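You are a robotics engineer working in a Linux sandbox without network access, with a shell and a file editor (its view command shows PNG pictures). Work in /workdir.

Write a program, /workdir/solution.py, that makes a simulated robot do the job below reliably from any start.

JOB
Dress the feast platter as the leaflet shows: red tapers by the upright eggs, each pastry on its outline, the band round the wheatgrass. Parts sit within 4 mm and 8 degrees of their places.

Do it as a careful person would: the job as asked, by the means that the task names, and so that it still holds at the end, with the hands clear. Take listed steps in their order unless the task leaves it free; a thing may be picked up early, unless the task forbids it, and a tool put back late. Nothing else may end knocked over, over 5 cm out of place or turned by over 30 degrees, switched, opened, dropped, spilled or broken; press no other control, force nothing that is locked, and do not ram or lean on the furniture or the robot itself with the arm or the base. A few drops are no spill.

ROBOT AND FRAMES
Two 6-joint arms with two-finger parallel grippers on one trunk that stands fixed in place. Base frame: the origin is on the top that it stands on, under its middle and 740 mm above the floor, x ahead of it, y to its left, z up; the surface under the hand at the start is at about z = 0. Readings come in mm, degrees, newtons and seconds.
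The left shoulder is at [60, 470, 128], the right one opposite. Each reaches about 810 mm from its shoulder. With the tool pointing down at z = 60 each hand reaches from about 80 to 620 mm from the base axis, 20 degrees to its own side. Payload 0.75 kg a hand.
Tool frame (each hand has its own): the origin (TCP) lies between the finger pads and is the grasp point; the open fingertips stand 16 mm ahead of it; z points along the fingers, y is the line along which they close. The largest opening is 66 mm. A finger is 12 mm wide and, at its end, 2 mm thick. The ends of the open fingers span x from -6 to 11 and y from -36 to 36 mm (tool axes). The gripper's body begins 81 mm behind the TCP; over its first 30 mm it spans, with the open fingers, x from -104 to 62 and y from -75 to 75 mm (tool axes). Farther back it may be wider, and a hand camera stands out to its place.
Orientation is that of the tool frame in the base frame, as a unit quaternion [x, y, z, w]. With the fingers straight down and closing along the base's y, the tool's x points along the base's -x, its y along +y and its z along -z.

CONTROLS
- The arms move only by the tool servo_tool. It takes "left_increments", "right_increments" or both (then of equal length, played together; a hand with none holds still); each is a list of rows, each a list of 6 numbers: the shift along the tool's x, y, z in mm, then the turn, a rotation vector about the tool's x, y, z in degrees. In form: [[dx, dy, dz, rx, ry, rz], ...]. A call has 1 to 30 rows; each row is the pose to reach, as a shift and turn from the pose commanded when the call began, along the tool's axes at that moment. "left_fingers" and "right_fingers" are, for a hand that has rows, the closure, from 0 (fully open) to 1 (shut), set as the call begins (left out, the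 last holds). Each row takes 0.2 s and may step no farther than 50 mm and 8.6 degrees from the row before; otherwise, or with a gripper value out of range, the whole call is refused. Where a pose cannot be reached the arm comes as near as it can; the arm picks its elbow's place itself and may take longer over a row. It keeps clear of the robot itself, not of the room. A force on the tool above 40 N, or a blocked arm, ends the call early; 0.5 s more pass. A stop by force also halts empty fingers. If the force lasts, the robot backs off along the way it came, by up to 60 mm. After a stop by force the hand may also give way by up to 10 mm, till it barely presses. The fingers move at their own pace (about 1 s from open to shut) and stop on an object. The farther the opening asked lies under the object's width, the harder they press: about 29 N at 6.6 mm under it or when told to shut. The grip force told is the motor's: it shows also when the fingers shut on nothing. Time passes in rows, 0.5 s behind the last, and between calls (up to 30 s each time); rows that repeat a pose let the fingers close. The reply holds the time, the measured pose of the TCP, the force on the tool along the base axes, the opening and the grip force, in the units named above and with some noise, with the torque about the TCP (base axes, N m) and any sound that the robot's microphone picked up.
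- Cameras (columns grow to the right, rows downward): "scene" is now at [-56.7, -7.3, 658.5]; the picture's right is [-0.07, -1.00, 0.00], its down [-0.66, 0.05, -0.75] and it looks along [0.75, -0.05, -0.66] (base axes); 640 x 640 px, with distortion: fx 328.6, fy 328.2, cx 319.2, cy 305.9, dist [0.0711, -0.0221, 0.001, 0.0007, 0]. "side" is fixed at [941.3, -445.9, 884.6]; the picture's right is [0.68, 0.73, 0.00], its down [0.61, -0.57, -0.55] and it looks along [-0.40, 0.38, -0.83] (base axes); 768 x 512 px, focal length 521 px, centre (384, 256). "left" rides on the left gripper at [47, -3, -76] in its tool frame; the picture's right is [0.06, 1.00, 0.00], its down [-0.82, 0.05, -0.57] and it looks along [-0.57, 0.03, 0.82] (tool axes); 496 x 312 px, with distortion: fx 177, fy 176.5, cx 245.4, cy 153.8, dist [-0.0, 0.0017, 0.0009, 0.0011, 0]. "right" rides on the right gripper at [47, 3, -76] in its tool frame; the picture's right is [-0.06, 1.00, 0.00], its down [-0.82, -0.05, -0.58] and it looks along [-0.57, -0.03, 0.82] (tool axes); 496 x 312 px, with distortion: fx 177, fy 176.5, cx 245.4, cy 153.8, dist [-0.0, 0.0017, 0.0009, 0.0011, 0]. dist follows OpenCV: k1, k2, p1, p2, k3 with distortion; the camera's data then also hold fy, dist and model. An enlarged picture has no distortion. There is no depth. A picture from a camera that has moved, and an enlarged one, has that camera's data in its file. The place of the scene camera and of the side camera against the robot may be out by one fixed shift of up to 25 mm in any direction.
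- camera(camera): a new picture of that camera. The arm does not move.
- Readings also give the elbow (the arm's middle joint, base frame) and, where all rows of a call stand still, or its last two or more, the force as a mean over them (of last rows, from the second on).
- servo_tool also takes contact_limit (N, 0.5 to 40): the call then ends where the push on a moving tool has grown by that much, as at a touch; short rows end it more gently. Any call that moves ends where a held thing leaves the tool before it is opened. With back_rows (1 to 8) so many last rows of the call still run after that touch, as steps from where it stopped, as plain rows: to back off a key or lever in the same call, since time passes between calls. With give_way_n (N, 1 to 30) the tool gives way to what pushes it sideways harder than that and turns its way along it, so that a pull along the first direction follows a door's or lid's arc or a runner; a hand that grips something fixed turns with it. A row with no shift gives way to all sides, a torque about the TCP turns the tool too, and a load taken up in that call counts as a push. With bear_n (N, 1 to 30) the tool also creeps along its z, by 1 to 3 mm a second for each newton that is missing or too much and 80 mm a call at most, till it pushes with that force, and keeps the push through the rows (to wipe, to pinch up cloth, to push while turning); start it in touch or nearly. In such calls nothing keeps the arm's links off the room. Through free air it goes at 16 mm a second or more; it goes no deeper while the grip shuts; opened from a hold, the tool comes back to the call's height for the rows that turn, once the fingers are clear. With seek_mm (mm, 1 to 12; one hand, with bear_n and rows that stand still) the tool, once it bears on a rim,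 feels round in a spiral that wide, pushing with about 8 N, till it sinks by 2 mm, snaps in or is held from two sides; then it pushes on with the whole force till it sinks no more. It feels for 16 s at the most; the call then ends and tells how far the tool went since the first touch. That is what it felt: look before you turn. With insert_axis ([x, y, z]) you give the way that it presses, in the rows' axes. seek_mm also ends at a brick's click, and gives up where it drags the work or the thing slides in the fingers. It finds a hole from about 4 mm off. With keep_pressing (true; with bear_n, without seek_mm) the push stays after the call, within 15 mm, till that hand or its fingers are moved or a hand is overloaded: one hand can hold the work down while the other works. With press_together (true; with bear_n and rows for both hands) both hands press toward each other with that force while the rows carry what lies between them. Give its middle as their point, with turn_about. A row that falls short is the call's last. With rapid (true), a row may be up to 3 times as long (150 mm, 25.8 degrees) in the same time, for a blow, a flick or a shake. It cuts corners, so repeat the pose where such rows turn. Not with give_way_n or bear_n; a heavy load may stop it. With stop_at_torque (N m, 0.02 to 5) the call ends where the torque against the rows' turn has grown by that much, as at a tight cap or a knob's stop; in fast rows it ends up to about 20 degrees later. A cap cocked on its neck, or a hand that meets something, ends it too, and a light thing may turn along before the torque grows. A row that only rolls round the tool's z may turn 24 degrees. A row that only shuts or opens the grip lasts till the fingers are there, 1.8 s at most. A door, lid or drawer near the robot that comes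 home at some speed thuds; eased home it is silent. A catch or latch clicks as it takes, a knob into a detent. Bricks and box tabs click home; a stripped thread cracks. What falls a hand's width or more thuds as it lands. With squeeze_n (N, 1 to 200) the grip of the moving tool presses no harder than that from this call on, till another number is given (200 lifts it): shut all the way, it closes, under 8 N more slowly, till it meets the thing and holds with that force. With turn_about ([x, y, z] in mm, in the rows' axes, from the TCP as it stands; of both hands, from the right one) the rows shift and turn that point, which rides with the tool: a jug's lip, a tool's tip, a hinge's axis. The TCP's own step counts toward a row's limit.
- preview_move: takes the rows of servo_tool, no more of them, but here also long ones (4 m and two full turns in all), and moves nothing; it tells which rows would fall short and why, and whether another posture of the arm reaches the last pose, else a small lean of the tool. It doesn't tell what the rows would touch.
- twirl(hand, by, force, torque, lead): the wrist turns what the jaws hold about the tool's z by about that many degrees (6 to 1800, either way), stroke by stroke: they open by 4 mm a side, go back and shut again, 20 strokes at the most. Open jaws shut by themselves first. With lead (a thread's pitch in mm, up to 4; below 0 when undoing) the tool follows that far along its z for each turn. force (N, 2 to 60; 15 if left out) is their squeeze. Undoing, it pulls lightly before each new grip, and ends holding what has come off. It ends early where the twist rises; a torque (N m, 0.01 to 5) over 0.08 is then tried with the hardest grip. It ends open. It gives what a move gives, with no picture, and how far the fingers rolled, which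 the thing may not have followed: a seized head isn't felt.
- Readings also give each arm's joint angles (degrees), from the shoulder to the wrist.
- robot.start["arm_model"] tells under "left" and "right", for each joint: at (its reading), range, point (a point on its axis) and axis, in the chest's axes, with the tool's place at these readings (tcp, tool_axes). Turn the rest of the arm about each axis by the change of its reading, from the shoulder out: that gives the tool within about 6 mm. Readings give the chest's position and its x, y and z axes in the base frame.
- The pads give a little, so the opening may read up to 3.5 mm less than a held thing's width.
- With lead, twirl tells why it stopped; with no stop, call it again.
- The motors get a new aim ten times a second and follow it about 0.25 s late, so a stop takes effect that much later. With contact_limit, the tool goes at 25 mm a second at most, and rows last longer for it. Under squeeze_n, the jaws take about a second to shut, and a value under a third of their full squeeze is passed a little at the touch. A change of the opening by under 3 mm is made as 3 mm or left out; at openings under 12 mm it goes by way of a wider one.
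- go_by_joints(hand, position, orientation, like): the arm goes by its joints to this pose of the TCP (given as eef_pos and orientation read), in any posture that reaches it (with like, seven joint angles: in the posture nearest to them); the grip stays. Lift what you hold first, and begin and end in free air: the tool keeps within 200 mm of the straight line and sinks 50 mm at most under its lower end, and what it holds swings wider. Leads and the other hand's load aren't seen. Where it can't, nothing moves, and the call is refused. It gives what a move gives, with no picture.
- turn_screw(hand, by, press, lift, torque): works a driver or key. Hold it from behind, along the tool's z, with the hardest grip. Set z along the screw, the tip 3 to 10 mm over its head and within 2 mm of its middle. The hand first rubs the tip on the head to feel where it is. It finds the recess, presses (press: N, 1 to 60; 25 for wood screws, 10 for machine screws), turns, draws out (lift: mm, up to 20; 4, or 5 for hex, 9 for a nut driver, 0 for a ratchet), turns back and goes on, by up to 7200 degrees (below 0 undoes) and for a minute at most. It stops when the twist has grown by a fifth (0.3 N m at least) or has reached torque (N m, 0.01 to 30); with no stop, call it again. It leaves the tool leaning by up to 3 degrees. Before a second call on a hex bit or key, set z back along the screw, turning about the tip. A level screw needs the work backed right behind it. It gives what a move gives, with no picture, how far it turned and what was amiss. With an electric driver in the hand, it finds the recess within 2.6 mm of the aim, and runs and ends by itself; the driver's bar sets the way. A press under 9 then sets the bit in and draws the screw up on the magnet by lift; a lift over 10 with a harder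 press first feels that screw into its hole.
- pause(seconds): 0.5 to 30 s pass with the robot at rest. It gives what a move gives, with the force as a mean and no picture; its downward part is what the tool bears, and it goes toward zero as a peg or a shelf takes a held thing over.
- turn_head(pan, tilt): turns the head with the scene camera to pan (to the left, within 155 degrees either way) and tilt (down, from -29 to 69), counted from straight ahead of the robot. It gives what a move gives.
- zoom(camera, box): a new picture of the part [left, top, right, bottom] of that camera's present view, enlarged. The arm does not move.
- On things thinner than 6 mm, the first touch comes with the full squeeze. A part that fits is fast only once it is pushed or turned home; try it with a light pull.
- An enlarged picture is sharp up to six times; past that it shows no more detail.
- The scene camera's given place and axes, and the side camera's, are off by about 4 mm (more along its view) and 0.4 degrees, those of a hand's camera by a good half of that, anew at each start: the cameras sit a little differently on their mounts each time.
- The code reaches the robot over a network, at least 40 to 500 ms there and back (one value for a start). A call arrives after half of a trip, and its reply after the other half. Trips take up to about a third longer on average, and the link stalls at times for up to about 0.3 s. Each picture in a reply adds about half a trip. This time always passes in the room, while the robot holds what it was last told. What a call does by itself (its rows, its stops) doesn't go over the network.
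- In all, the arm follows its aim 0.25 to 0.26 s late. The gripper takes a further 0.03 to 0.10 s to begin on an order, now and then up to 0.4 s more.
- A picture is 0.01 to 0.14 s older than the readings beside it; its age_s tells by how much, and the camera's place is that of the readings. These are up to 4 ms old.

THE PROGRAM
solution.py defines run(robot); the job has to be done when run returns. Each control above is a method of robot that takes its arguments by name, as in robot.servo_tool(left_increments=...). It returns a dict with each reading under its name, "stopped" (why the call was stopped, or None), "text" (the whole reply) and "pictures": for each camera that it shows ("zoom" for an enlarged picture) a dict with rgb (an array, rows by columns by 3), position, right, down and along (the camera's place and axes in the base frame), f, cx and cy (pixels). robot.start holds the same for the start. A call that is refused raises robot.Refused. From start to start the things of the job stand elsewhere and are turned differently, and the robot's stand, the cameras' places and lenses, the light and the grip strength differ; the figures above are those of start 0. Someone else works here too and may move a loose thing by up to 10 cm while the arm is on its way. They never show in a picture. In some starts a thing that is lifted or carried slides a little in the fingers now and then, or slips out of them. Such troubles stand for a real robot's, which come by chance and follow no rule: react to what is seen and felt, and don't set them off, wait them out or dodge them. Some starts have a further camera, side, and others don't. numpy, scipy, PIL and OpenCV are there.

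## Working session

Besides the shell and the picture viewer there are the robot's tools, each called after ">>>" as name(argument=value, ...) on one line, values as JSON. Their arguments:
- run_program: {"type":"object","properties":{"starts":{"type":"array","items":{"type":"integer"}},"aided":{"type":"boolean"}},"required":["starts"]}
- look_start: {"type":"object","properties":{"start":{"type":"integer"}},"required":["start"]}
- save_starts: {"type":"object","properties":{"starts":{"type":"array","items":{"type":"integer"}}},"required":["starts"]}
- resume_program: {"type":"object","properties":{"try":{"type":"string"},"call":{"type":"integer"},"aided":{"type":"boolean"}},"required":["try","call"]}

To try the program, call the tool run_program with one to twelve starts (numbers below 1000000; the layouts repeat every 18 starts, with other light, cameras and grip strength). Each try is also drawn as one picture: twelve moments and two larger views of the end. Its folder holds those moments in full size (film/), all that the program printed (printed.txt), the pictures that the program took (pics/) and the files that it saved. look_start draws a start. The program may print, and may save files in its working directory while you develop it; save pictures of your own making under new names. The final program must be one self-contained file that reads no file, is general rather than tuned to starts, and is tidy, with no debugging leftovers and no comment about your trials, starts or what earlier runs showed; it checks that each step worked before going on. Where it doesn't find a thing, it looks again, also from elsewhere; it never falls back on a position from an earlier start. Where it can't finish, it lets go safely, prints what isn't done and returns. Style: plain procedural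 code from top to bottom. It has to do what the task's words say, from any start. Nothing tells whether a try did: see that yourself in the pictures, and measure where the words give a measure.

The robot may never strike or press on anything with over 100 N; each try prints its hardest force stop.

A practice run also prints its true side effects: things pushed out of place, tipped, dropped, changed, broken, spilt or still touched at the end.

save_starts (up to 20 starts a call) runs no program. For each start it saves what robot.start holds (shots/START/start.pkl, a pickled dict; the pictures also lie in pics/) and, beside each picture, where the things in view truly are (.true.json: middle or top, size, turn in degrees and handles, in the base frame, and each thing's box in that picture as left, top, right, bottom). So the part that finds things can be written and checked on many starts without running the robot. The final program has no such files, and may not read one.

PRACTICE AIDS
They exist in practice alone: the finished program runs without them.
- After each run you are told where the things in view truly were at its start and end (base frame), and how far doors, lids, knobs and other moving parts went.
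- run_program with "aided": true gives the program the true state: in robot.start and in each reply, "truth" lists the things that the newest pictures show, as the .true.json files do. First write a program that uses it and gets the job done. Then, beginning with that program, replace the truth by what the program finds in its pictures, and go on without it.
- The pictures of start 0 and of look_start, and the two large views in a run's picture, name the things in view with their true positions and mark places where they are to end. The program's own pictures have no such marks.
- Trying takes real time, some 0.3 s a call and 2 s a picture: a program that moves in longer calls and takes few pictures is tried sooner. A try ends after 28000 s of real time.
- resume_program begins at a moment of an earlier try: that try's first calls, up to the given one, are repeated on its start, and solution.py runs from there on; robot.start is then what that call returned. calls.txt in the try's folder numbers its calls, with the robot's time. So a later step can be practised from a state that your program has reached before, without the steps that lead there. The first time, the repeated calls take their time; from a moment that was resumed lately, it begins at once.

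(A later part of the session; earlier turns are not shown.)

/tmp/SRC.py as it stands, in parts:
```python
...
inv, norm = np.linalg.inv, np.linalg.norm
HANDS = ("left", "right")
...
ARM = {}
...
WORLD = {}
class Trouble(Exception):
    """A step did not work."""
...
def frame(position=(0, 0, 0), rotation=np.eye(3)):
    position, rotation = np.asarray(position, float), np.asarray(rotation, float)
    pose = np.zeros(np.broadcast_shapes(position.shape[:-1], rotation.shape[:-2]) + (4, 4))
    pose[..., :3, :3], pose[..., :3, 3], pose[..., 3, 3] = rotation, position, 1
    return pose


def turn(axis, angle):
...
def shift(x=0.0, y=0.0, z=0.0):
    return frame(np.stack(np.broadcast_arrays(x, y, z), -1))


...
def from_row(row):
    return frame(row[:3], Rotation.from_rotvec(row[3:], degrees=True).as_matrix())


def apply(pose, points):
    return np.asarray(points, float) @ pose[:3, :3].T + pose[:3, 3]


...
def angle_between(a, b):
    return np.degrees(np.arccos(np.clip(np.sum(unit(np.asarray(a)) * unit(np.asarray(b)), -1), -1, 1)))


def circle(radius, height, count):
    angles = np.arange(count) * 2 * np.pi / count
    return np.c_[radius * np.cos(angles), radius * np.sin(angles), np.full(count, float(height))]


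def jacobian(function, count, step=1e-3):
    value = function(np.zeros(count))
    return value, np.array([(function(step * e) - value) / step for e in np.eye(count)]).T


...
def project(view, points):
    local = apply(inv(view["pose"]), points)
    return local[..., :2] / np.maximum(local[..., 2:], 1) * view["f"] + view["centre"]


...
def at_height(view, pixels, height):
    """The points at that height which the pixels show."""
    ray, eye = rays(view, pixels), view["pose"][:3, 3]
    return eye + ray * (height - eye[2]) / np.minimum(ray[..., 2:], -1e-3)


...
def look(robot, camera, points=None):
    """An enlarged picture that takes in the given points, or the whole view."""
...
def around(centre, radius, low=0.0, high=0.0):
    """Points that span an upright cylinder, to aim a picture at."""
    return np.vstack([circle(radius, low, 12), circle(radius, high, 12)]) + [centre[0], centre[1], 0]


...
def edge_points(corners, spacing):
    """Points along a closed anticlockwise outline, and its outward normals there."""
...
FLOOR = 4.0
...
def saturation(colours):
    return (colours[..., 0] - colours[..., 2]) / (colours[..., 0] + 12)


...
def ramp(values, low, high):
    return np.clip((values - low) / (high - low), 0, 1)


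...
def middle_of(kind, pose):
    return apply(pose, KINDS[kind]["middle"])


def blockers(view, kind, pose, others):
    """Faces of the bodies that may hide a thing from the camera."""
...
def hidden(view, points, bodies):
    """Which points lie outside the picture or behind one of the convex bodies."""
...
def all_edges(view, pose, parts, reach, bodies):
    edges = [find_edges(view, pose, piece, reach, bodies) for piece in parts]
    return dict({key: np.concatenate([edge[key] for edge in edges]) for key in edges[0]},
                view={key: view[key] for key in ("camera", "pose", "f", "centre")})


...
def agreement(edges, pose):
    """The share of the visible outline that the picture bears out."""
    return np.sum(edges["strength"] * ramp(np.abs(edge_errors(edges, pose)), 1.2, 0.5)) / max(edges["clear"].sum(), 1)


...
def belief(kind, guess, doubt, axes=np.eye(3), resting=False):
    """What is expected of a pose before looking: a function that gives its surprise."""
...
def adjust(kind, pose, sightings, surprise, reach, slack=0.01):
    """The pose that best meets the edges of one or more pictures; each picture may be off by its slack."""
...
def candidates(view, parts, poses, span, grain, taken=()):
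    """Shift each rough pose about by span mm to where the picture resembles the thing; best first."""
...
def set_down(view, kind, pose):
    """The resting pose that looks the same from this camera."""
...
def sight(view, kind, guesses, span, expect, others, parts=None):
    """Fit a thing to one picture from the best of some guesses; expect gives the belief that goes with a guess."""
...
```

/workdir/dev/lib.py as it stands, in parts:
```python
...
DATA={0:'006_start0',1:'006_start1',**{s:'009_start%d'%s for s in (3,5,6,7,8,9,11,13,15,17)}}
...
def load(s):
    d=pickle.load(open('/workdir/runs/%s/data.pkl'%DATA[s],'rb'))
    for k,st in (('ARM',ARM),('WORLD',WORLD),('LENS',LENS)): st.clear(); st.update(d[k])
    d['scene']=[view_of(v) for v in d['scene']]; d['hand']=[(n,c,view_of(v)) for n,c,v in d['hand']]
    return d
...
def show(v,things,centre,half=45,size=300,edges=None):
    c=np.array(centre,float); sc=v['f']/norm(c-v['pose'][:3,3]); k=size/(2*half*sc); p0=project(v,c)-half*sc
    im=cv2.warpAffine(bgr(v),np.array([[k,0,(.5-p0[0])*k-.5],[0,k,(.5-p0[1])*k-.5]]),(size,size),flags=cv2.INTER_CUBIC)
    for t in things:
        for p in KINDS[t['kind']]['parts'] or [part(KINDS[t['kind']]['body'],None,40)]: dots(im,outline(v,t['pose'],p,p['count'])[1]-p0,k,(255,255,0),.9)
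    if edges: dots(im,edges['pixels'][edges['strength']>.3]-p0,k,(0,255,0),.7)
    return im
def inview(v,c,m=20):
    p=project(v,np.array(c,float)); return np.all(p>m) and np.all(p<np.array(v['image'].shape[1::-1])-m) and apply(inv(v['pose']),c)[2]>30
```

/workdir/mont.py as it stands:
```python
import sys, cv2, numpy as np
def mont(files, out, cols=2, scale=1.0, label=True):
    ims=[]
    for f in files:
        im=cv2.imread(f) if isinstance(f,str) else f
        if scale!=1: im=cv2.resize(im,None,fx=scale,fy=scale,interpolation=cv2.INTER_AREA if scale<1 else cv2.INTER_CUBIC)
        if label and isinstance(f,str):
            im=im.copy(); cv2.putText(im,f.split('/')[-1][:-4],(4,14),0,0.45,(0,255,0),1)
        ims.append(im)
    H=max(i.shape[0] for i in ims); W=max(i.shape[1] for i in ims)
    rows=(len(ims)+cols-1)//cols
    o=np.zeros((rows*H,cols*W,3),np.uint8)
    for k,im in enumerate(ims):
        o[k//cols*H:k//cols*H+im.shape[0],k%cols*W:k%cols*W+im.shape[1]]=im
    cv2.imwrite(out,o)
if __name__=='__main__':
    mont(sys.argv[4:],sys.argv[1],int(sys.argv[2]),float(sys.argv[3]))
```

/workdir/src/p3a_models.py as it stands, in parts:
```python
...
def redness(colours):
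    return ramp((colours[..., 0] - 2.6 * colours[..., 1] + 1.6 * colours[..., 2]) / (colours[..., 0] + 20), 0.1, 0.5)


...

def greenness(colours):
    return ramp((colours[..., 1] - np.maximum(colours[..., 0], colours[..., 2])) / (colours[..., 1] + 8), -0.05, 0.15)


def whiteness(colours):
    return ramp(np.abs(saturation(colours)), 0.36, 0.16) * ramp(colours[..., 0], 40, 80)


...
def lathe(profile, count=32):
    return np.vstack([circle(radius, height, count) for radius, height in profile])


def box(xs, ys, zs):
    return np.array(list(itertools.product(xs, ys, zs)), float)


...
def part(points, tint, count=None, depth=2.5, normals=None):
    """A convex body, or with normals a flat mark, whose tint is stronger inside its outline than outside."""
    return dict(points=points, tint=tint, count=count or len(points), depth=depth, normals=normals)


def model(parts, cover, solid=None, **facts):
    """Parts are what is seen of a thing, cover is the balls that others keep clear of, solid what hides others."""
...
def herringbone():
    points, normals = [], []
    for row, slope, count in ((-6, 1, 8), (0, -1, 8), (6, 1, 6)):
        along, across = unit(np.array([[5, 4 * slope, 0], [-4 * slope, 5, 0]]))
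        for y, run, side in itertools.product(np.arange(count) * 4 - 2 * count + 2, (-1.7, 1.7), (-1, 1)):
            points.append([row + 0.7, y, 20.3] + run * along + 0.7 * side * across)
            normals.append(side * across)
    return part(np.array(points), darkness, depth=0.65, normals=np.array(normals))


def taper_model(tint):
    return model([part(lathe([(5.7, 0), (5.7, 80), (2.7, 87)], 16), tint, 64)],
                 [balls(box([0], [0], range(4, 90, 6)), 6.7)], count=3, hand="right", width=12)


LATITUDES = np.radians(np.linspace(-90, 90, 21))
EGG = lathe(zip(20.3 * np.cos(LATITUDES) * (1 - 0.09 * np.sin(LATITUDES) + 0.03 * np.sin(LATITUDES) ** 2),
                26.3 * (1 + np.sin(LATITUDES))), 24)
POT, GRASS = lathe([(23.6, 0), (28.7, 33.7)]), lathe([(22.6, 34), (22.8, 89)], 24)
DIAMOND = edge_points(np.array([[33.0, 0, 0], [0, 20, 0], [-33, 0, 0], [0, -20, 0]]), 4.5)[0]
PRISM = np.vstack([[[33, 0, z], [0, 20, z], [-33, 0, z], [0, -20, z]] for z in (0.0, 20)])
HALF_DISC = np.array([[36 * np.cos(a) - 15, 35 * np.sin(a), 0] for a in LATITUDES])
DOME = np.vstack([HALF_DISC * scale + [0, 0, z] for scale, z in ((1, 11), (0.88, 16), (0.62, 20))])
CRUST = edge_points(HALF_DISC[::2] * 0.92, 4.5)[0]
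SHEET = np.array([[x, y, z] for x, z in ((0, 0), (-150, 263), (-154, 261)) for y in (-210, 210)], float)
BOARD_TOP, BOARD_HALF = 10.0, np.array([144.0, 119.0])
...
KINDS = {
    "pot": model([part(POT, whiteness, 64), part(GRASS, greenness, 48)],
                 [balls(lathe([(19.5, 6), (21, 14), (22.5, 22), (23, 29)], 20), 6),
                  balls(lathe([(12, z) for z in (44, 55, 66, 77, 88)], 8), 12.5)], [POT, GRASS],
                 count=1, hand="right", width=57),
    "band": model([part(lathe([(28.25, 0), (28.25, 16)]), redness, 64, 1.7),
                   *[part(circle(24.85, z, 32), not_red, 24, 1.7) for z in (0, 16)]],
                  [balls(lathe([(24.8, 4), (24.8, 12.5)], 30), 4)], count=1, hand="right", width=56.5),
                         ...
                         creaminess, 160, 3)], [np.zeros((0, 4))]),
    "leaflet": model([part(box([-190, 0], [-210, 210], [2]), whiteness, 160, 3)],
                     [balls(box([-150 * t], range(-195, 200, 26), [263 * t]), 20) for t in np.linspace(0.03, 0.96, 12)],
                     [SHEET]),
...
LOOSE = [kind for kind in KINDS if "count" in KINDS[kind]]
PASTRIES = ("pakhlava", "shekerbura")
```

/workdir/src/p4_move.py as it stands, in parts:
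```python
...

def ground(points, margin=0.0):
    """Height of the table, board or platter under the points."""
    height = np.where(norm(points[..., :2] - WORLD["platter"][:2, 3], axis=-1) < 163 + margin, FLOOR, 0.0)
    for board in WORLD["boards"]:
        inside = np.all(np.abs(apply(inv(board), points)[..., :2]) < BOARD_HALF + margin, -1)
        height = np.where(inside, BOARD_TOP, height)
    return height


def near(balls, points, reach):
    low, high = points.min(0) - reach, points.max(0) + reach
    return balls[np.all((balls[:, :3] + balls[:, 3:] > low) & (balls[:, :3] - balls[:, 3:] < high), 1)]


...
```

View /tmp/m.png

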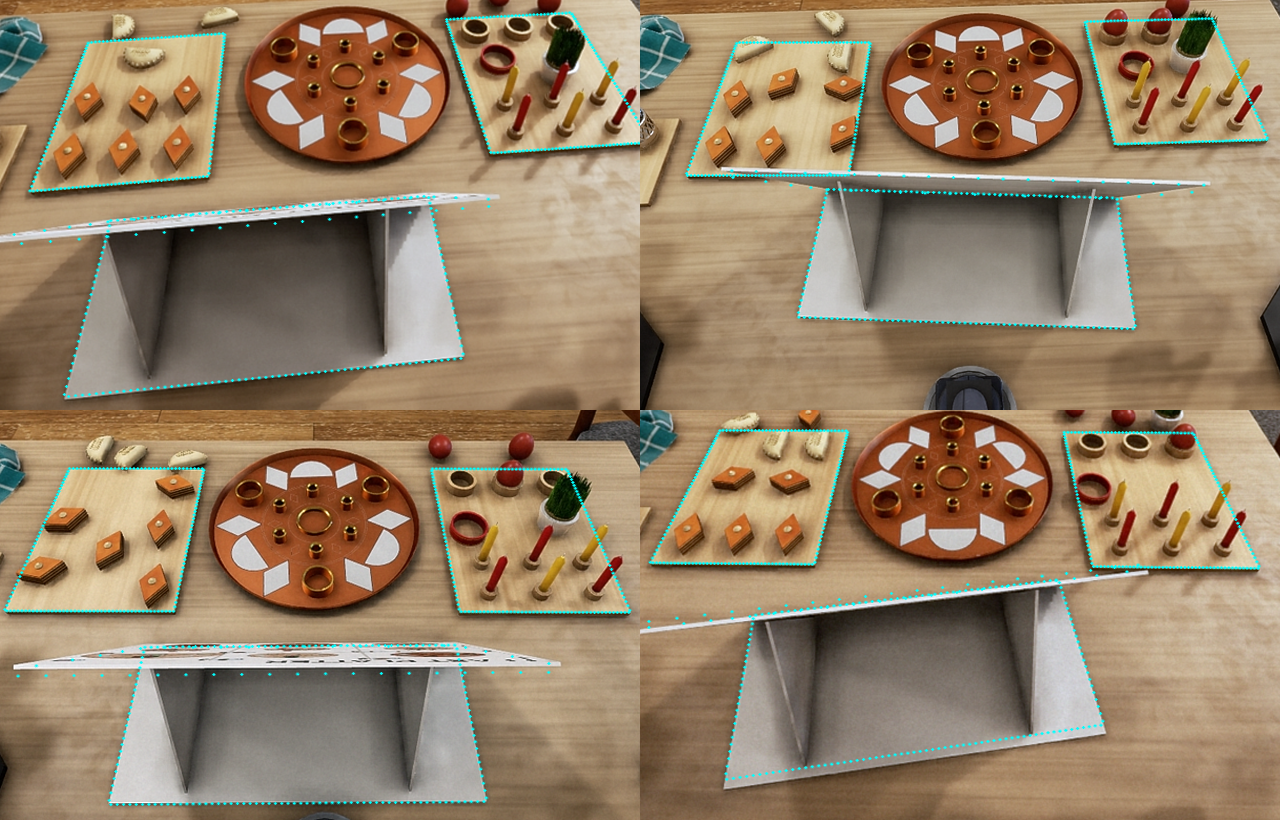

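```bash
cd /workdir; python3 - <<'E'
s=open('/workdir/src/p3a_models.py').read()
s=s.replace('''[part(box([-190, 0], [-210, 210], [2]), whiteness, 160, 3)],''','''[part(STAND[0][STAND[0][:, 0] < -15], whiteness, None, 3, STAND[1][STAND[0][:, 0] < -15])],''')
s=s.replace('''SHEET = np.array([[x, y, z] for x, z in ((0, 0), (-150, 263), (-154, 261)) for y in (-210, 210)], float)''','''SHEET = np.array([[x, y, z] for x, z in ((0, 0), (-144, 263), (-149, 261)) for y in (-210, 210)], float)
STAND = edge_points(np.array([[0.0, -210, 2], [0, 210, 2], [-190, 210, 2], [-190, -210, 2]]), 8)''').replace("box([-150 * t]","box([-146 * t]")
open('/workdir/src/p3a_models.py','w').write(s)
s=open('/workdir/src/p4_move.py').read()
a=s.index('def ground'); b=s.index('def near')
g=s[a:b]; s=s[:a]+s[b:]
open('/workdir/src/p4_move.py','w').write(s)
E
cat > src/p3c_world.py <<'E'


# ---------------------------------------------------------------- keeping track of the table

STRIPS = {"right": (-430, -270), "platter": (-110, 50), "left": (210, 350)}
LIKENESS = {"pot": 0.3, "band": 0.4, "red taper": 0.55, "yellow taper": 0.5, "egg": 0.6, "pakhlava": 0.5,
            "shekerbura": 0.5}


def ground(points, margin=0.0):
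    """Height of the table, board or platter under the points."""
    height = np.where(norm(points[..., :2] - WORLD["platter"][:2, 3], axis=-1) < 163 + margin, FLOOR, 0.0)
    for board in WORLD["boards"]:
        inside = np.all(np.abs((points - board[:3, 3]) @ board[:3, :2]) < BOARD_HALF + margin, -1)
        height = np.where(inside, BOARD_TOP, height)
    return height


def on_platter(pose, platter=None):
    return norm(pose[:2, 3] - (WORLD["platter"] if platter is None else platter)[:2, 3]) < 160


def scenery(*but):
    """All that stands on the table, but for the given things and those in a hand."""
    platter = WORLD["platter"]
    fittings = ([dict(kind="platter", pose=platter)]
                + [dict(kind="ring", pose=platter @ turn("z", a) @ shift(122)) for a in (60, 180, 300)]
                + [dict(kind="socket", pose=platter @ turn("z", a) @ shift(65)) for a in range(0, 360, 60)])
    but += tuple(ARM[hand]["held"] for hand in HANDS)
    return [thing for thing in WORLD["fixed"] + fittings + WORLD["things"] if not any(thing is one for one in but)]


def placed_balls(kind, pose):
    return np.c_[apply(pose, KINDS[kind]["balls"][:, :3]), KINDS[kind]["balls"][:, 3]]


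def obstacles(*but):
    return np.vstack([placed_balls(thing["kind"], thing["pose"]) for thing in scenery(*but)])


def flat_sight(view, kind, guesses, span, others=(), parts=None):
    return sight(view, kind, guesses, span, lambda pose: belief(kind, pose, [9, 9, 0.01, 0.01, 0.01, 4]), others, parts)


def find_furniture(robot):
    """Find the leaflet's stand and both boards, and with them the holders, cups and tea things."""
    found = []
    for kind, x, y, yaws in (("leaflet", 290, 0, range(-30, 31, 2)), ("board", 490, 290, range(-10, 11)),
                             ("board", 490, -350, range(-10, 11))):
        for span in (110, 220):
            view = look(robot, "scene", around((x - 100 * (kind == "leaflet"), y), 150 + span))
            seen = flat_sight(view, kind, [shift(x, y) @ turn("z", yaw) for yaw in yaws], span, found[:1])
            if seen["agreement"] > 0.25:
                break
        else:
            raise Trouble(f"the {kind} was not found")
        found.append(seen)
    leaflet, left, right = (seen["pose"] for seen in found)
    WORLD["boards"] = [left, right]
    WORLD["fixed"] = ([dict(kind="leaflet", pose=leaflet), dict(kind="tea things", pose=left)]
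                      + [dict(kind="cup", pose=right @ shift(100, y, BOARD_TOP)) for y in (-78, 0, 78)]
                      + [dict(kind="holder", pose=right @ shift(x, y - 1, BOARD_TOP))
                         for x in (-114, -61) for y in (-75, 0, 75)])


def lying_belief(kind, pose):
    """What is expected of a thing that rests somewhere about this pose."""
    under = ground(apply(pose, KINDS[kind]["body"]), 3)
    plain = kind not in PASTRIES or np.ptp(np.r_[under, ground(apply(pose, KINDS[kind]["body"]), -3)]) < 1
    tilt = 1.0 if plain and "taper" not in kind and pose[2, 2] > 0.99 and not on_platter(pose) else 4.0
    return belief(kind, pose, [8, 8, 8, tilt, tilt, 15], resting=True)


def resting_sight(view, kind, guesses, span, others):
    return sight(view, kind, [set_down(view, kind, guess) for guess in guesses], span,
                 lambda pose: lying_belief(kind, set_down(view, kind, pose)), others)


def spun(kind, pose, angles, axes=np.eye(3), axis="z"):
    """The pose turned about its middle by each of the angles."""
    pivot = frame(middle_of(kind, pose), axes)
    return [pivot @ turn(axis, angle) @ inv(pivot) @ pose for angle in angles]


def attitudes(kind):
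    """The ways a thing may rest, the likelier ones first."""
    if kind in PASTRIES:
        return [[turn("z", yaw) for yaw in range(0, 180 if kind == "pakhlava" else 360, 15)]]
    lying = [turn("z", yaw) @ turn("y", {"egg": 101, "pot": 95}.get(kind, 90))
             for yaw in range(0, 360, 10 if "taper" in kind else 20)]
    return [[np.eye(4)] + lying] if kind == "egg" else [[np.eye(4)], lying]


def missing(kind):
    return KINDS[kind]["count"] - sum(thing["kind"] == kind for thing in WORLD["things"])


def overlaps(kind, pose):
    """Whether a thing at this pose would lie inside one that is known."""
    mine = placed_balls(kind, pose)
    for other in WORLD["things"]:
        if norm(other["pose"][:3, 3] - pose[:3, 3]) < 130 and {kind, other["kind"]} != {"pot", "band"}:
            theirs = placed_balls(other["kind"], other["pose"])
            if np.min(norm(mine[:, None, :3] - theirs[:, :3], axis=-1) - mine[:, 3:] - theirs[:, 3]) < -5.5:
                return True
    return False


def search(view, kind, centres):
    """Add the things of this kind that show near the centres and are not known yet."""
    parts = [piece for piece in KINDS[kind]["parts"] if piece["normals"] is None]
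    for family in attitudes(kind):
        level = [shift(z=5 - apply(attitude, KINDS[kind]["body"])[:, 2].min()) @ attitude for attitude in family]
        poses = [frame([*centre, 0] - middle_of(kind, pose) * [1, 1, 0]) @ pose for centre in centres for pose in level]
        rough = candidates(view, parts, poses, 60, 1.5, scenery()) if missing(kind) else []
        for _ in range(8):
            if not rough or not missing(kind):
                break
            alike = [norm(middle_of(kind, pose) - middle_of(kind, rough[0])) < 14 for pose in rough]
            here, rough = list(itertools.compress(rough, alike)), [pose for pose, same in zip(rough, alike) if not same]
            if overlaps(kind, here[0]):
                continue
            if kind == "shekerbura":
                tries = [(spun(kind, here[0], range(0, 360, 6)), 13)]
            else:
                tries = [(spun(kind, pose, (0, -7, 7)), 5) for upright in (True, False)
                         for pose in [pose for pose in here if (pose[2, 2] > 0.7) == upright][:2]]
            seen = max((resting_sight(view, kind, guesses, span, scenery()) for guesses, span in tries),
                       key=lambda seen: seen["agreement"])
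            log(kind, seen)
            if seen["agreement"] > LIKENESS[kind] and seen["visible"] > 0.2 and not overlaps(kind, seen["pose"]):
                WORLD["things"].append(seen)
E
cat >> dev/lib.py <<'E'
def log(*a): pass
def furnish(d):
    global look
    keep=look; seq=iter([d['scene'][4],d['scene'][2],d['scene'][3]]*3); look=lambda *a,**k: next(seq)
    WORLD.update(fixed=[],things=[]); find_furniture(None); look=keep
    for h in HANDS: ARM[h]['held']=None
NAME={'wheatgrass pot':'pot','red band':'band','feast egg':'egg','saffron pakhlava':'pakhlava','red taper':'red taper','yellow taper':'yellow taper'}
E
cat > /tmp/a.py <<'E'
exec(open('/workdir/dev/lib.py').read())
ims=[];ims2=[];L={};E={};OUT={}
def log(kind,seen): L.setdefault(kind,[]).append((s,seen))
for s in DATA:
    d=load(s); furnish(d); t0=time.time()
    for v in d['scene'][5:]:
        c=at_height(v,np.array([320,320.]),15)
        for kind in LOOSE:
            if (KINDS[kind]['hand']=='left')==(c[1]>0): search(v,kind,[c[:2]+[x,y] for x in (-55,55) for y in (-55,55)])
    print(s,'%.1fs'%(time.time()-t0),{k:missing(k) for k in LOOSE if missing(k)},end=' ')
    for t in d['truth'][1:]:
        k=NAME[t['name']]; c=np.array(t['centre'])+d['off']; th=[x for x in WORLD['things'] if x['kind']==k]
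        if not th: continue
        x=min(th,key=lambda x:norm(middle_of(k,x['pose'])-c)); e=middle_of(k,x['pose'])-c; et=angle_between(x['pose'][:3,2],[0,0,1])-t['tilt']
        E.setdefault(k,[]).append(np.r_[e,et])
        if norm(e[:2])>3 or abs(et)>5: print('[',k,e.round(1),'%.0f'%et,t['tilt'],'%.2f'%x['agreement'],']',end='')
    print(); OUT[s]=WORLD['things']
    ims.append(show(d['scene'][2],WORLD['things'],(560,290,0),170,400)[40:340]); ims2.append(show(d['scene'][3],scenery(),(530,-350,30),190,400)[40:340])
for k in L:
    ok=[x['agreement'] for s,x in L[k] if any(x is y for y in OUT[s])]; no=[x['agreement'] for s,x in L[k] if not any(x is y for y in OUT[s])]
    print(k,'ok',np.sort(ok)[:5],np.median(ok).round(2),'no',np.sort(no)[-5:], (np.median(E[k],0),np.std(E[k],0)) if k in E else '')
pickle.dump(OUT,open('/tmp/OUT.pkl','wb'))
mont(ims,'/tmp/m.png',4,1); mont(ims2,'/tmp/m2.png',4,1)
E
time python3 /tmp/a.py
```

```text
0 9.5s {'pot': 1} [ red taper [ 3.  -1.2 -1.4] 2 0 0.98 ][ yellow taper [ 8.6 -6.  -1.5] 0 0 0.81 ][ yellow taper [ 13.4 -10.1  -1.5] 0 0 0.65 ]
1 6.4s {} [ pot [ 5.5 -3.4 -4.4] 0 0 0.39 ][ band [-20.7  10.4  19.6] 87 0 0.52 ][ yellow taper [ 6.7 -5.5 -1.5] 0 0 0.76 ]
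3 13.4s {'band': 1} [ red taper [ 9.  -8.  -1.5] 0 0 0.75 ][ red taper [ 9.7 -6.1 -1.5] 0 0 0.77 ][ yellow taper [-42.4  67.8  -1.5] 0 0 0.58 ][ egg [-62.5  52.6   9.3] 0 0 0.73 ][ egg [ 3.5 -1.4 -2.7] 0 0 0.73 ][ egg [ 3.  -1.  -2.7] 0 0 0.98 ]
5 8.6s {} [ pot [ 4.1 -5.1 -4.4] 0 0 0.32 ][ band [-23.   10.3  19.7] 86 0 0.51 ][ yellow taper [ 4.6 -4.  -1.5] 0 0 0.73 ][ yellow taper [ 9.7 -9.4 -1.5] 0 0 0.64 ][ egg [-5.1  1.   1.2] 1 101 0.83 ][ egg [ 4.  -2.4 -7.5] 102 0 0.82 ]
6 7.9s {} [ band [-20.1   9.4  19.6] 87 0 0.55 ][ red taper [55.2 74.4 -1.4] 2 0 1.00 ][ yellow taper [ 6.9 -4.6 -1.5] 0 0 0.78 ][ egg [ 4.4 -1.4 -2.7] 0 0 0.98 ]
7 6.1s {} [ red taper [ 7.  -6.2 -1.5] 0 0 0.76 ][ yellow taper [-51.5  74.2  -1.4] 2 0 0.98 ][ egg [ 4.  -1.9 -3.7] 0 0 0.88 ]
8 8.5s {'egg': 1} [ pot [ 6.7 -4.4 -4.4] 0 0 0.32 ][ red taper [54.  74.7 -1.4] 1 0 1.00 ][ yellow taper [10.7 -7.7 -1.5] 0 0 0.94 ][ yellow taper [-42.3  67.3  -1.5] 0 0 0.94 ][ egg [100.   27.5 -10.7] 0 0 0.77 ]
9 8.6s {'pakhlava': 1} [ pot [ 7.2 -4.2 -4.3] 0 0 0.34 ][ band [-20.7   8.8  19.6] 87 0 0.47 ][ yellow taper [-52.3  74.8  -1.5] 0 0 0.90 ][ egg [ 3.3 -2.3 -2.7] 0 0 0.92 ][ pakhlava [-156.5   25.8   -0.7] -26 27 0.87 ]
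11 9.6s {} [ red taper [-5.9  4.9 -1.4] 1 0 0.57 ][ yellow taper [ 6.8 -4.4 -1.5] 0 0 0.74 ][ yellow taper [-46.2  70.6  -1.5] 0 0 0.74 ][ egg [ 2.7 -1.8 -3.7] 0 0 0.93 ]
13 10.8s {} [ pot [ 40.6 -50.7 -25.8] 91 0 0.31 ][ red taper [60.2 70.1 -1.5] 0 0 0.77 ][ red taper [ 7.2 -4.9 -1.5] 0 0 0.77 ][ yellow taper [ 6.1 -4.3 -1.5] 0 0 0.93 ][ yellow taper [-46.9  70.7  -1.5] 0 0 0.93 ]
15 7.8s {} [ pot [ 8.2 -4.  -4.5] 0 0 0.31 ][ red taper [55.1 74.8 -1.4] 1 0 0.99 ][ yellow taper [-52.2  75.5  -1.5] 0 0 0.94 ][ egg [ 4.3 -1.1 -2.7] 0 0 0.73 ]
17 8.9s {} [ red taper [62.1 69.6 -1.5] 0 0 0.76 ][ red taper [ 9.1 -5.4 -1.5] 0 0 0.76 ][ yellow taper [-38.9  65.5  -1.5] 0 0 0.55 ]
pakhlava ok [0.64 0.76 0.81 0.83 0.83] 0.9 no [0.22 0.23 0.27 0.28 0.44] (array([-0.5 , -0.6 , -3.68,  0.72]), array([22.29,  3.8 ,  0.44,  3.89]))
shekerbura ok [0.51 0.53 0.59 0.62 0.66] 0.82 no [0.42 0.44 0.46 0.5  0.61] 
pot ok [0.31 0.31 0.32 0.32 0.34] 0.37 no [0.26 0.27 0.29 0.29 0.29] (array([ 4.05, -3.36, -4.43,  0.16]), array([11.12, 14.12,  6.14, 25.97]))
band ok [0.47 0.51 0.51 0.52 0.55] 0.58 no [0.34 0.34 0.35 0.38 0.42] (array([-0.7 ,  0.51, -0.43,  1.31]), array([10.32,  4.58,  9.69, 41.27]))
red taper ok [0.55 0.57 0.57 0.59 0.7 ] 0.99 no [0.51 0.53 0.55 0.85 0.98] (array([ 1.65, -0.29, -1.43,  0.85]), array([19.41, 25.64,  0.04,  0.55]))
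yellow taper ok [0.52 0.52 0.53 0.55 0.56] 0.9 no [0.49 0.5  0.73 0.82 0.84] (array([ 0.54,  0.18, -1.46,  0.35]), array([20.98, 30.4 ,  0.03,  0.46]))
egg ok [0.7  0.72 0.72 0.73 0.73] 0.8 no [0.18 0.18 0.18 0.34 0.58] (array([-0.02,  0.21, -0.71,  0.08]), array([19.72,  9.73,  2.91, 16.67]))
real	1m52.685s
user	1m51.676s
sys	0m0.221s
```

```bash
cd /workdir; cat > /tmp/b.py <<'E'
exec(open('/workdir/dev/lib.py').read())
ims=[];i2=[]
for s in (0,1,7,11,13,17):
    d=load(s); n,c,v=d['hand'][0]; t=dict(kind='pot',pose=shift(c[0],c[1],c[2]-49))
    sv=[x for x in d['scene'][5:] if inview(x,c-[0,0,25],70)][0]
    for x in (v,sv):
        ims.append(show(x,[t],c-[0,0,20],45,260))
        y=dict(x,image=np.repeat(255*ramp(saturation(x['image']),.6,0)[...,None],3,-1)); i2.append(show(y,[],c-[0,0,20],45,260))
mont(ims[:6]+i2[:6]+ims[6:]+i2[6:],'/tmp/m.png',6,1)
E
python3 /tmp/b.py
```

```text
(no output)
```

View /tmp/m.png

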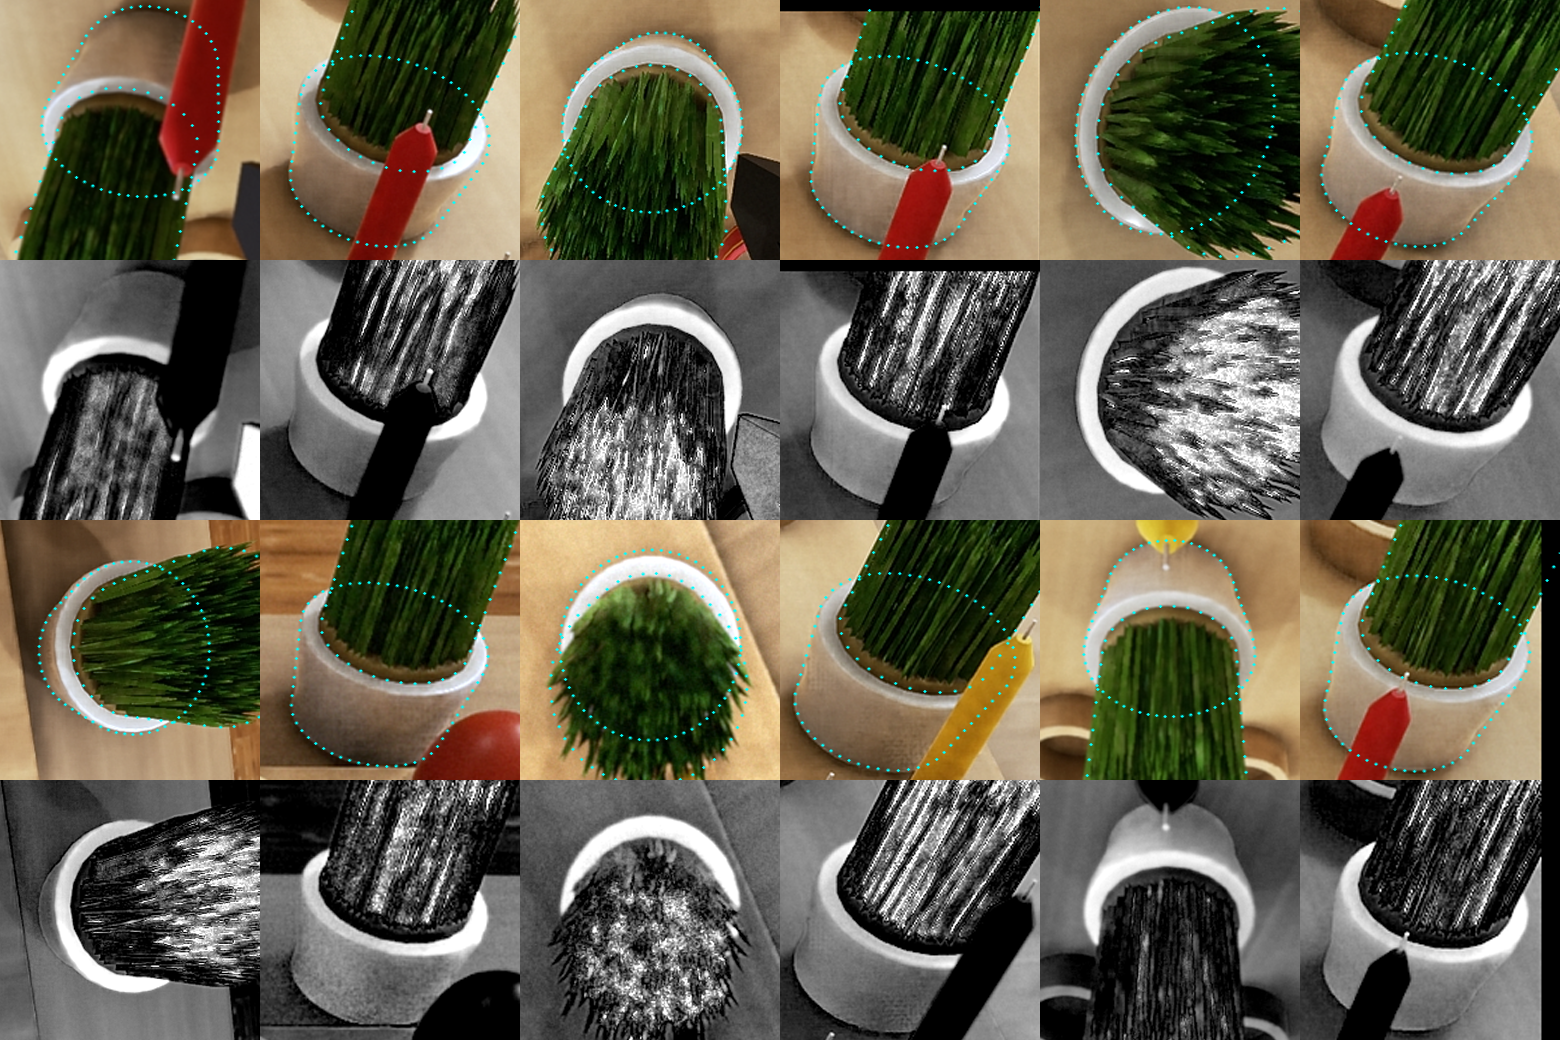

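```bash
cd /workdir; python3 - <<'E'
s=open('/workdir/src/p3a_models.py').read()
s=s.replace('''def greenness(colours):
    return ramp((colours[..., 1] - np.maximum(colours[..., 0], colours[..., 2])) / (colours[..., 1] + 8), -0.05, 0.15)
''','''def greenness(colours):
    """High on grass, half as high on the soil under it."""
    green = (colours[..., 1] - np.maximum(colours[..., 0], colours[..., 2])) / (colours[..., 1] + 8)
    return 0.6 * ramp(green, -0.05, 0.15) + 0.6 * ramp(colours[..., 2], 110, 35)
''')
s=s.replace("ramp(np.abs(saturation(colours)), 0.36, 0.16) * ramp(colours[..., 0], 40, 80)","1.5 * ramp(np.abs(saturation(colours)), 0.45, 0.08) * ramp(colours[..., 0], 40, 80)")
s=s.replace("/ (colours[..., 0] + 20), 0.1, 0.5)","/ (colours[..., 0] + 20), 0.05, 0.4)")
open('/workdir/src/p3a_models.py','w').write(s)
E
cat > dev/shape.py <<'E'
exec(open('/workdir/dev/lib.py').read())
def refine_shape(kind,make,par,cases,sd,iters=5):
    """cases: dict(pose,views,doubt,others,world)"""
    par=np.array(par,float); p0=par.copy()
    for it in range(iters):
        H=np.diag(1/np.array(sd,float)**2); g=H@(par-p0); ag=[]; parts=make(par)
        for c in cases:
            WORLD.update(c['world']); sur=belief(kind,c['pose'],c['doubt']); pose=c.get('fit',c['pose']); E=[]
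            for v in c['views']:
                r=sight(v,kind,spun(kind,pose,(0,-3,3)),4,lambda g:belief(kind,g,[3,3,.7,1,1,4]),c['others'],parts) if it==0 else None
                pv=r['pose'] if r else c['pv'][len(E)]; b=blockers(v,kind,pv,c['others'])
                e=all_edges(v,pv,parts,1.5,b); pv=adjust(kind,pv,[e],belief(kind,pv,[3,3,.7,1,1,4]),1.5); e=all_edges(v,pv,parts,1.2,b); E.append((e,pv)); ag.append(agreement(e,pv))
            c['pv']=[p for e,p in E]; pose=c['fit']=adjust(kind,pose,[e for e,p in E],sur,3,.5); nv=len(E)
            def err(x):
                P=pose@from_row(x[:6]); pp=make(par+x[6+3*nv:]); out=[]
                for j,(e,_) in enumerate(E):
                    k=0; Q=frame(x[6+3*j:9+3*j])@P
                    for p in pp:
                        sl=slice(k,k+p['count']); k+=p['count']; px=project(e['view'],apply(Q,p['points']))
                        top=(px@e['normals'][sl].T).max(0) if p['normals'] is None else np.sum(px*e['normals'][sl],1)
                        out.append((top-np.sum(e['pixels'][sl]*e['normals'][sl],1))/e['scale'][sl])
                return np.concatenate(out+[sur(P),x[6:6+3*nv]/.5])
            e,J=jacobian(err,6+3*nv+len(par),1e-2); m=6+3*nv
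            st=np.concatenate([x['strength']/(0.3+1.2/x['scale'])**2 for x,_ in E]); w=np.r_[st/(1+(e[:len(st)]/1.2)**2)**2,np.ones(len(e)-len(st))]
            A=J.T@(J*w[:,None]); b=J.T@(w*e); K=A[m:,:m]@inv(A[:m,:m]); H+=A[m:,m:]-K@A[:m,m:]; g+=b[m:]-K@b[:m]
        par=par-1.3*np.linalg.solve(H,g)
    print(kind,par,'agree',np.percentile(ag,[5,50,95]))
    return par
def cases_for(name):
    out=[]
    for s in DATA:
        d=load(s); furnish(d)
        T=[dict(kind=NAME[t['name']],t=t,pose=shift(*(np.array(t['centre'])+d['off'])[:2],t['foot_top_z'][0])@turn('z',t['yaw'])) for t in d['truth'][1:]]
        for n,c,v in d['hand']:
            if n!=name: continue
            t=min(T,key=lambda t:norm(np.array(t['t']['centre'])+d['off']-c))
            if t['t']['tilt']>1 or name=='wheatgrass pot' and s in(5,8): continue
            sv=[x for x in d['scene'][5:] if inview(x,c,110)][:1] or [d['scene'][3 if c[1]<0 else 2]]
            out.append(dict(pose=t['pose'],views=[v]+sv,doubt=[3,3,.4,1,1,3],others=scenery()+[x for x in T if x is not t],world=dict(WORLD),s=s))
    return out
E
cat > /tmp/b.py <<'E'
exec(open('/workdir/dev/shape.py').read())
def pot(p): return [part(lathe([(p[0],p[1]-2.5),(p[0],p[1])]),whiteness,48),part(lathe([(p[2],p[1]+.5),(p[3],p[4])],24),greenness,48),part(lathe([(p[5],0),(p[6],28)]),whiteness,32)]
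C=cases_for('wheatgrass pot'); refine_shape('pot',pot,[28.3,34,22.4,22.8,89,23.6,26],C,[2,3,2,2,4,3,2],7)
def egg(p):
    a=LATITUDES; t=np.sin(a)
    return [part(lathe(zip(p[0]*np.cos(a)*(1-p[2]*t+p[3]*t*t),p[1]/2*(1+t)+p[4]),24),redness,64)]
C=cases_for('feast egg'); refine_shape('egg',egg,[20.3,52.6,.09,.03,0],C,[2,3,.2,.1,1],4)
def taper(p,t=redness): return [part(lathe([(p[0],0),(p[0],p[1]),(p[2],p[3])],16),t,48),part(lathe([(p[0],p[1]),(p[2],p[3])],16),t,20)]
C=cases_for('red taper'); refine_shape('red taper',taper,[5.7,80,2.7,87],C,[1,4,2,4])
C=cases_for('yellow taper'); refine_shape('yellow taper',lambda p:taper(p,yellowness),[5.7,80,2.7,87],C,[1,4,2,4])
def band(p): return [part(lathe([(p[0],0),(p[0],p[2])]),redness,64,1.7)]+[part(circle(p[1],z,32),not_red,24,1.7) for z in (0,p[2])]
C=cases_for('red band'); refine_shape('band',band,[28.25,24.85,16],C,[2,2,2],4)
OUT=pickle.load(open('/tmp/OUT.pkl','rb')); C=[]
for s in DATA:
    d=load(s); furnish(d)
    for t in OUT[s]:
        if t['kind']!='shekerbura' or t['agreement']<.7: continue
        c=t['pose'][:3,3]+[0,0,15]; vs=[x for n,_,x in d['hand'] if n=='far' and inview(x,c,75)]; sv=[x for x in d['scene'][5:] if inview(x,c,70)][:1]
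        if vs and sv: C.append(dict(pose=t['pose'],views=vs+sv,doubt=[3,3,.5,1,1,3] if t['pose'][2,2]>.999 else [3,3,3,4,4,3],others=[],world=dict(WORLD)))
def moon(p):
    h=herringbone(); h['points']=h['points']*[p[2],p[3],1]+[p[0],0,p[1]]
    H=np.array([[p[4]*np.cos(a)-15,p[5]*np.sin(a),0] for a in LATITUDES])
    return [h,part(np.vstack([H*[sx,sy,1]+[dx,0,z] for sx,sy,dx,z in ((1,1,0,p[6]),(p[7],p[7],p[8],16.5),(p[9],p[9],p[10],20+p[1]))]),creaminess,48)]
print(len(C)); refine_shape('shekerbura',moon,[0,0,1,1,36,35,11,.88,0,.62,0],C,[2,2,.05,.05,2,2,3,.1,1,.15,2],7)
E
time python3 /tmp/b.py
```

```text
pot [28.47 34.04 23.25 22.52 87.53 23.46 28.6 ] agree [0.45 0.49 0.64]
egg [20.28 54.55  0.05 -0.02 -1.71] agree [0.78 0.9  0.98]
red taper [ 5.72 79.4   3.15 86.59] agree [0.83 0.88 0.89]
yellow taper [ 5.88 78.65  3.2  86.2 ] agree [0.74 0.83 0.87]
band [28.23 24.78 15.42] agree [0.64 0.7  0.84]
30
shekerbura [-0.74 -0.1   0.99  1.   35.62 34.71 10.88  0.82 -0.91  0.57 -1.08] agree [0.58 0.83 0.9 ]
real	0m50.287s
user	0m50.061s
sys	0m0.426s
```

```bash
cd /workdir; python3 - <<'E'
s=open('/workdir/src/p3a_models.py').read()
s=s.replace('''    return model([part(lathe([(5.7, 0), (5.7, 80), (2.7, 87)], 16), tint, 64)],
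''','''    stick = lathe([(5.8, 0), (5.8, 79.2), (3.1, 86.5)], 16)
    return model([part(stick, tint, 48), part(stick[16:], tint, 24)],
''')
s=s.replace('''EGG = lathe(zip(20.3 * np.cos(LATITUDES) * (1 - 0.09 * np.sin(LATITUDES) + 0.03 * np.sin(LATITUDES) ** 2),
                26.3 * (1 + np.sin(LATITUDES))), 24)
POT, GRASS = lathe([(23.6, 0), (28.7, 33.7)]), lathe([(22.6, 34), (22.8, 89)], 24)''','''EGG = lathe(zip(20.3 * np.cos(LATITUDES) * (1 - 0.06 * np.sin(LATITUDES)),
                np.maximum(25.8 + 27.1 * np.sin(LATITUDES), 0)), 24)
POT, GRASS = lathe([(23.5, 0), (28.5, 31.5), (28.5, 34)]), lathe([(23.2, 34.5), (22.5, 87.5)], 24)''')
s=s.replace("[part(POT, whiteness, 64), part(GRASS, greenness, 48)]","[part(GRASS, greenness, 48), part(POT[32:], whiteness, 48), part(POT, whiteness, 32)]")
s=s.replace("(28.25, 16)]","(28.25, 15.6)]").replace("circle(24.85, z, 32), not_red, 24, 1.7) for z in (0, 16)","circle(24.8, z, 32), not_red, 24, 1.7) for z in (0, 15.6)")
s=s.replace("[36 * np.cos(a) - 15, 35 * np.sin(a), 0]","[35.7 * np.cos(a) - 15, 34.7 * np.sin(a), 0]").replace("HALF_DISC * scale + [0, 0, z] for scale, z in ((1, 11), (0.88, 16), (0.62, 20))","HALF_DISC * scale + [x, 0, z] for scale, x, z in ((1, 0, 11), (0.82, -0.8, 16.5), (0.58, -1, 20))").replace("[row + 0.7, y, 20.3]","[row, y, 20.2]")
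open('/workdir/src/p3a_models.py','w').write(s)
s=open('/workdir/src/p3c_world.py').read()
a=s.index('def attitudes'); b=s.index('def missing')
s=s[:a]+'''def attitudes(kind, fallen):
    """The ways a thing may rest."""
    if kind in PASTRIES:
        return [turn("z", yaw) for yaw in range(0, 180 if kind == "pakhlava" else 360, 15)]
    lying = [turn("z", yaw) @ turn("y", {"egg": 101, "pot": 97}.get(kind, 90))
             for yaw in range(0, 360, 10 if "taper" in kind else 20)]
    return [np.eye(4)] + lying * (fallen or kind == "egg")


'''+s[b:]
a=s.index('def search')
s=s[:a]+'''def framed(view, kind, pose):
    return not hidden(view, apply(pose, KINDS[kind]["body"]), []).any()


def search(view, kind, centres, fallen):
    """Add the things of this kind that show near the centres and are not known yet."""
    level = [shift(z=7 - apply(pose, KINDS[kind]["body"])[:, 2].min()) @ pose for pose in attitudes(kind, fallen)]
    poses = [frame([*centre, 0] - middle_of(kind, pose) * [1, 1, 0]) @ pose for centre in centres for pose in level]
    rough = candidates(view, [piece for piece in KINDS[kind]["parts"] if piece["normals"] is None], poses, 65, 1.5,
                       WORLD["things"])
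    rough = [pose for pose in rough[:400] if framed(view, kind, pose)]
    for _ in range(4 + 2 * missing(kind)):
        if not rough or not missing(kind):
            break
        alike = [norm(middle_of(kind, pose) - middle_of(kind, rough[0])) < 14 for pose in rough]
        here, rough = list(itertools.compress(rough, alike)), [pose for pose, same in zip(rough, alike) if not same]
        if kind == "shekerbura":
            tries = [(spun(kind, here[0], range(0, 360, 6)), 13)]
        else:
            tries = [(spun(kind, pose, (0, -7, 7)), 5) for upright in (True, False)
                     for pose in [pose for pose in here if (pose[2, 2] > 0.7) == upright][:2]]
        if overlaps(kind, here[0], 8):
            continue
        seen = max((resting_sight(view, kind, guesses, span, scenery()) for guesses, span in tries),
                   key=lambda seen: seen["agreement"])
        log(kind, seen)
        if seen["agreement"] > LIKENESS[kind] and seen["visible"] > 0.25 and not overlaps(kind, seen["pose"], 5.5):
            WORLD["things"].append(seen)
'''
s=s.replace("def overlaps(kind, pose):","def overlaps(kind, pose, allowed):").replace("< -5.5:","< -allowed:")
open('/workdir/src/p3c_world.py','w').write(s)
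s=open('/tmp/a.py').read()
a=s.index("    for v in d['scene'][5:]"); b=s.index("    print(s,")
s=s[:a]+'''    for kind in LOOSE:
        if kind=='shekerbura':
            for v in d['scene'][7:9]:
                c=at_height(v,np.array([320,320.]),15)
                if missing(kind): search(v,kind,[c[:2]+[x,y] for x in (-55,55) for y in (-55,55)],False)
        else:
            left=KINDS[kind]['hand']=='left'; search(d['scene'][2 if left else 3],kind,[(x,y*(1 if left else -1.15)) for x in (380,490,600,700) for y in (190,300,410)],False)
'''+s[b:]
s=s.replace("norm(e[:2])>3","norm(e[:2])>3.5")
open('/tmp/a.py','w').write(s)
E
time python3 /tmp/a.py
```

```text
0 5.3s {'red taper': 1, 'shekerbura': 3} [ red taper [-51.6  74.5  -1.7] 0 0 0.86 ][ egg [ 6.6 -2.  -6.8] 102 0 0.92 ][ egg [ 5.3 -1.  -6.8] 100 0 0.97 ]
1 5.4s {'red taper': 1, 'shekerbura': 3} [ red taper [-53.1 -74.7  -1.7] 0 0 0.85 ][ egg [ 4.1 -2.4 -6.8] 102 0 1.00 ][ egg [ 4.2 -1.6 -6.8] 101 0 1.00 ]
3 6.1s {'red taper': 1, 'shekerbura': 3} [ red taper [-52.1  75.3  -1.7] 1 0 0.88 ][ egg [ 5.7 -3.6 -6.8] 102 0 0.78 ][ egg [ 3.2 -1.7 -2.6] 0 0 0.70 ]
5 5.2s {'pakhlava': 1, 'shekerbura': 3} [ yellow taper [-3.9  1.5 -1.7] 1 0 0.65 ][ egg [-4.8  0.5  1.2] 2 101 0.98 ][ egg [ 3.9 -2.6 -7.7] 100 0 0.98 ]
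6 4.7s {'shekerbura': 3} [ egg [ 3.9 -1.4 -2.6] 0 0 1.00 ]
7 4.9s {'shekerbura': 3} [ egg [ 5.1 -2.4 -6.8] 102 0 0.96 ][ egg [ 3.8 -1.9 -3.6] 0 0 0.93 ]
8 4.6s {'shekerbura': 3} [ egg [ 6.2 -2.9 -6.8] 103 0 0.91 ][ egg [ 5.1 -2.3 -6.8] 102 0 0.96 ]
9 5.4s {'red taper': 1, 'pakhlava': 1, 'shekerbura': 3} [ red taper [-52.3  74.5  -1.7] 1 0 0.87 ][ egg [13.9 -9.2 -8.8] 101 0 0.95 ][ egg [ 5.6 -3.  -6.8] 102 0 0.97 ][ pakhlava [-156.3   26.    -0.9] -27 27 0.84 ]
11 5.0s {'shekerbura': 3} 
13 4.4s {'shekerbura': 3} [ egg [ 3.9 -1.6 -6.8] 102 0 1.00 ]
15 4.5s {'shekerbura': 3} [ egg [ 6.  -2.  -6.8] 102 0 0.87 ][ egg [ 4.3 -1.  -2.6] 0 0 0.81 ][ egg [ 5.7 -1.3 -6.8] 102 0 0.98 ]
17 5.1s {'red taper': 1, 'shekerbura': 3} [ red taper [-52.9 -74.4  -1.7] 1 0 0.88 ]
pot ok [0.38 0.39 0.42 0.43 0.47] 0.51 no [] (array([ 0.43, -0.18, -5.21,  0.09]), array([1.04, 0.46, 0.04, 0.1 ]))
band ok [0.54 0.56 0.59 0.62 0.63] 0.64 no [] (array([ 0.81, -0.05, -1.07,  0.29]), array([0.95, 0.31, 0.06, 0.12]))
red taper ok [0.83 0.84 0.84 0.85 0.85] 0.87 no [0.46 0.46 0.47 0.5  0.51] (array([ 0.04,  0.26, -1.7 ,  0.61]), array([18.25, 27.75,  0.02,  0.21]))
yellow taper ok [0.63 0.65 0.7  0.72 0.75] 0.82 no [0.39 0.43 0.44 0.46 0.7 ] (array([-0.67,  0.81, -1.71,  0.4 ]), array([1.06, 0.56, 0.02, 0.26]))
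egg ok [0.7  0.78 0.81 0.87 0.87] 0.98 no [] (array([ 2.73, -1.2 , -2.57,  1.55]), array([ 3.63,  1.9 ,  3.29, 49.23]))
pakhlava ok [0.74 0.79 0.8  0.81 0.81] 0.88 no [0.23 0.25 0.27 0.44 0.47] (array([-0.35, -0.55, -3.87,  0.33]), array([22.27,  3.81,  0.43,  3.9 ]))
shekerbura ok [] nan no [0.36 0.36 0.37 0.37 0.37] 
numpy/_core/fromnumeric.py:3860: RuntimeWarning: Mean of empty slice.
  return _methods._mean(a, axis=axis, dtype=dtype,
numpy/_core/_methods.py:144: RuntimeWarning: invalid value encountered in scalar divide
  ret = ret.dtype.type(ret / rcount)

real	1m6.880s
user	1m7.851s
sys	0m0.315s
```

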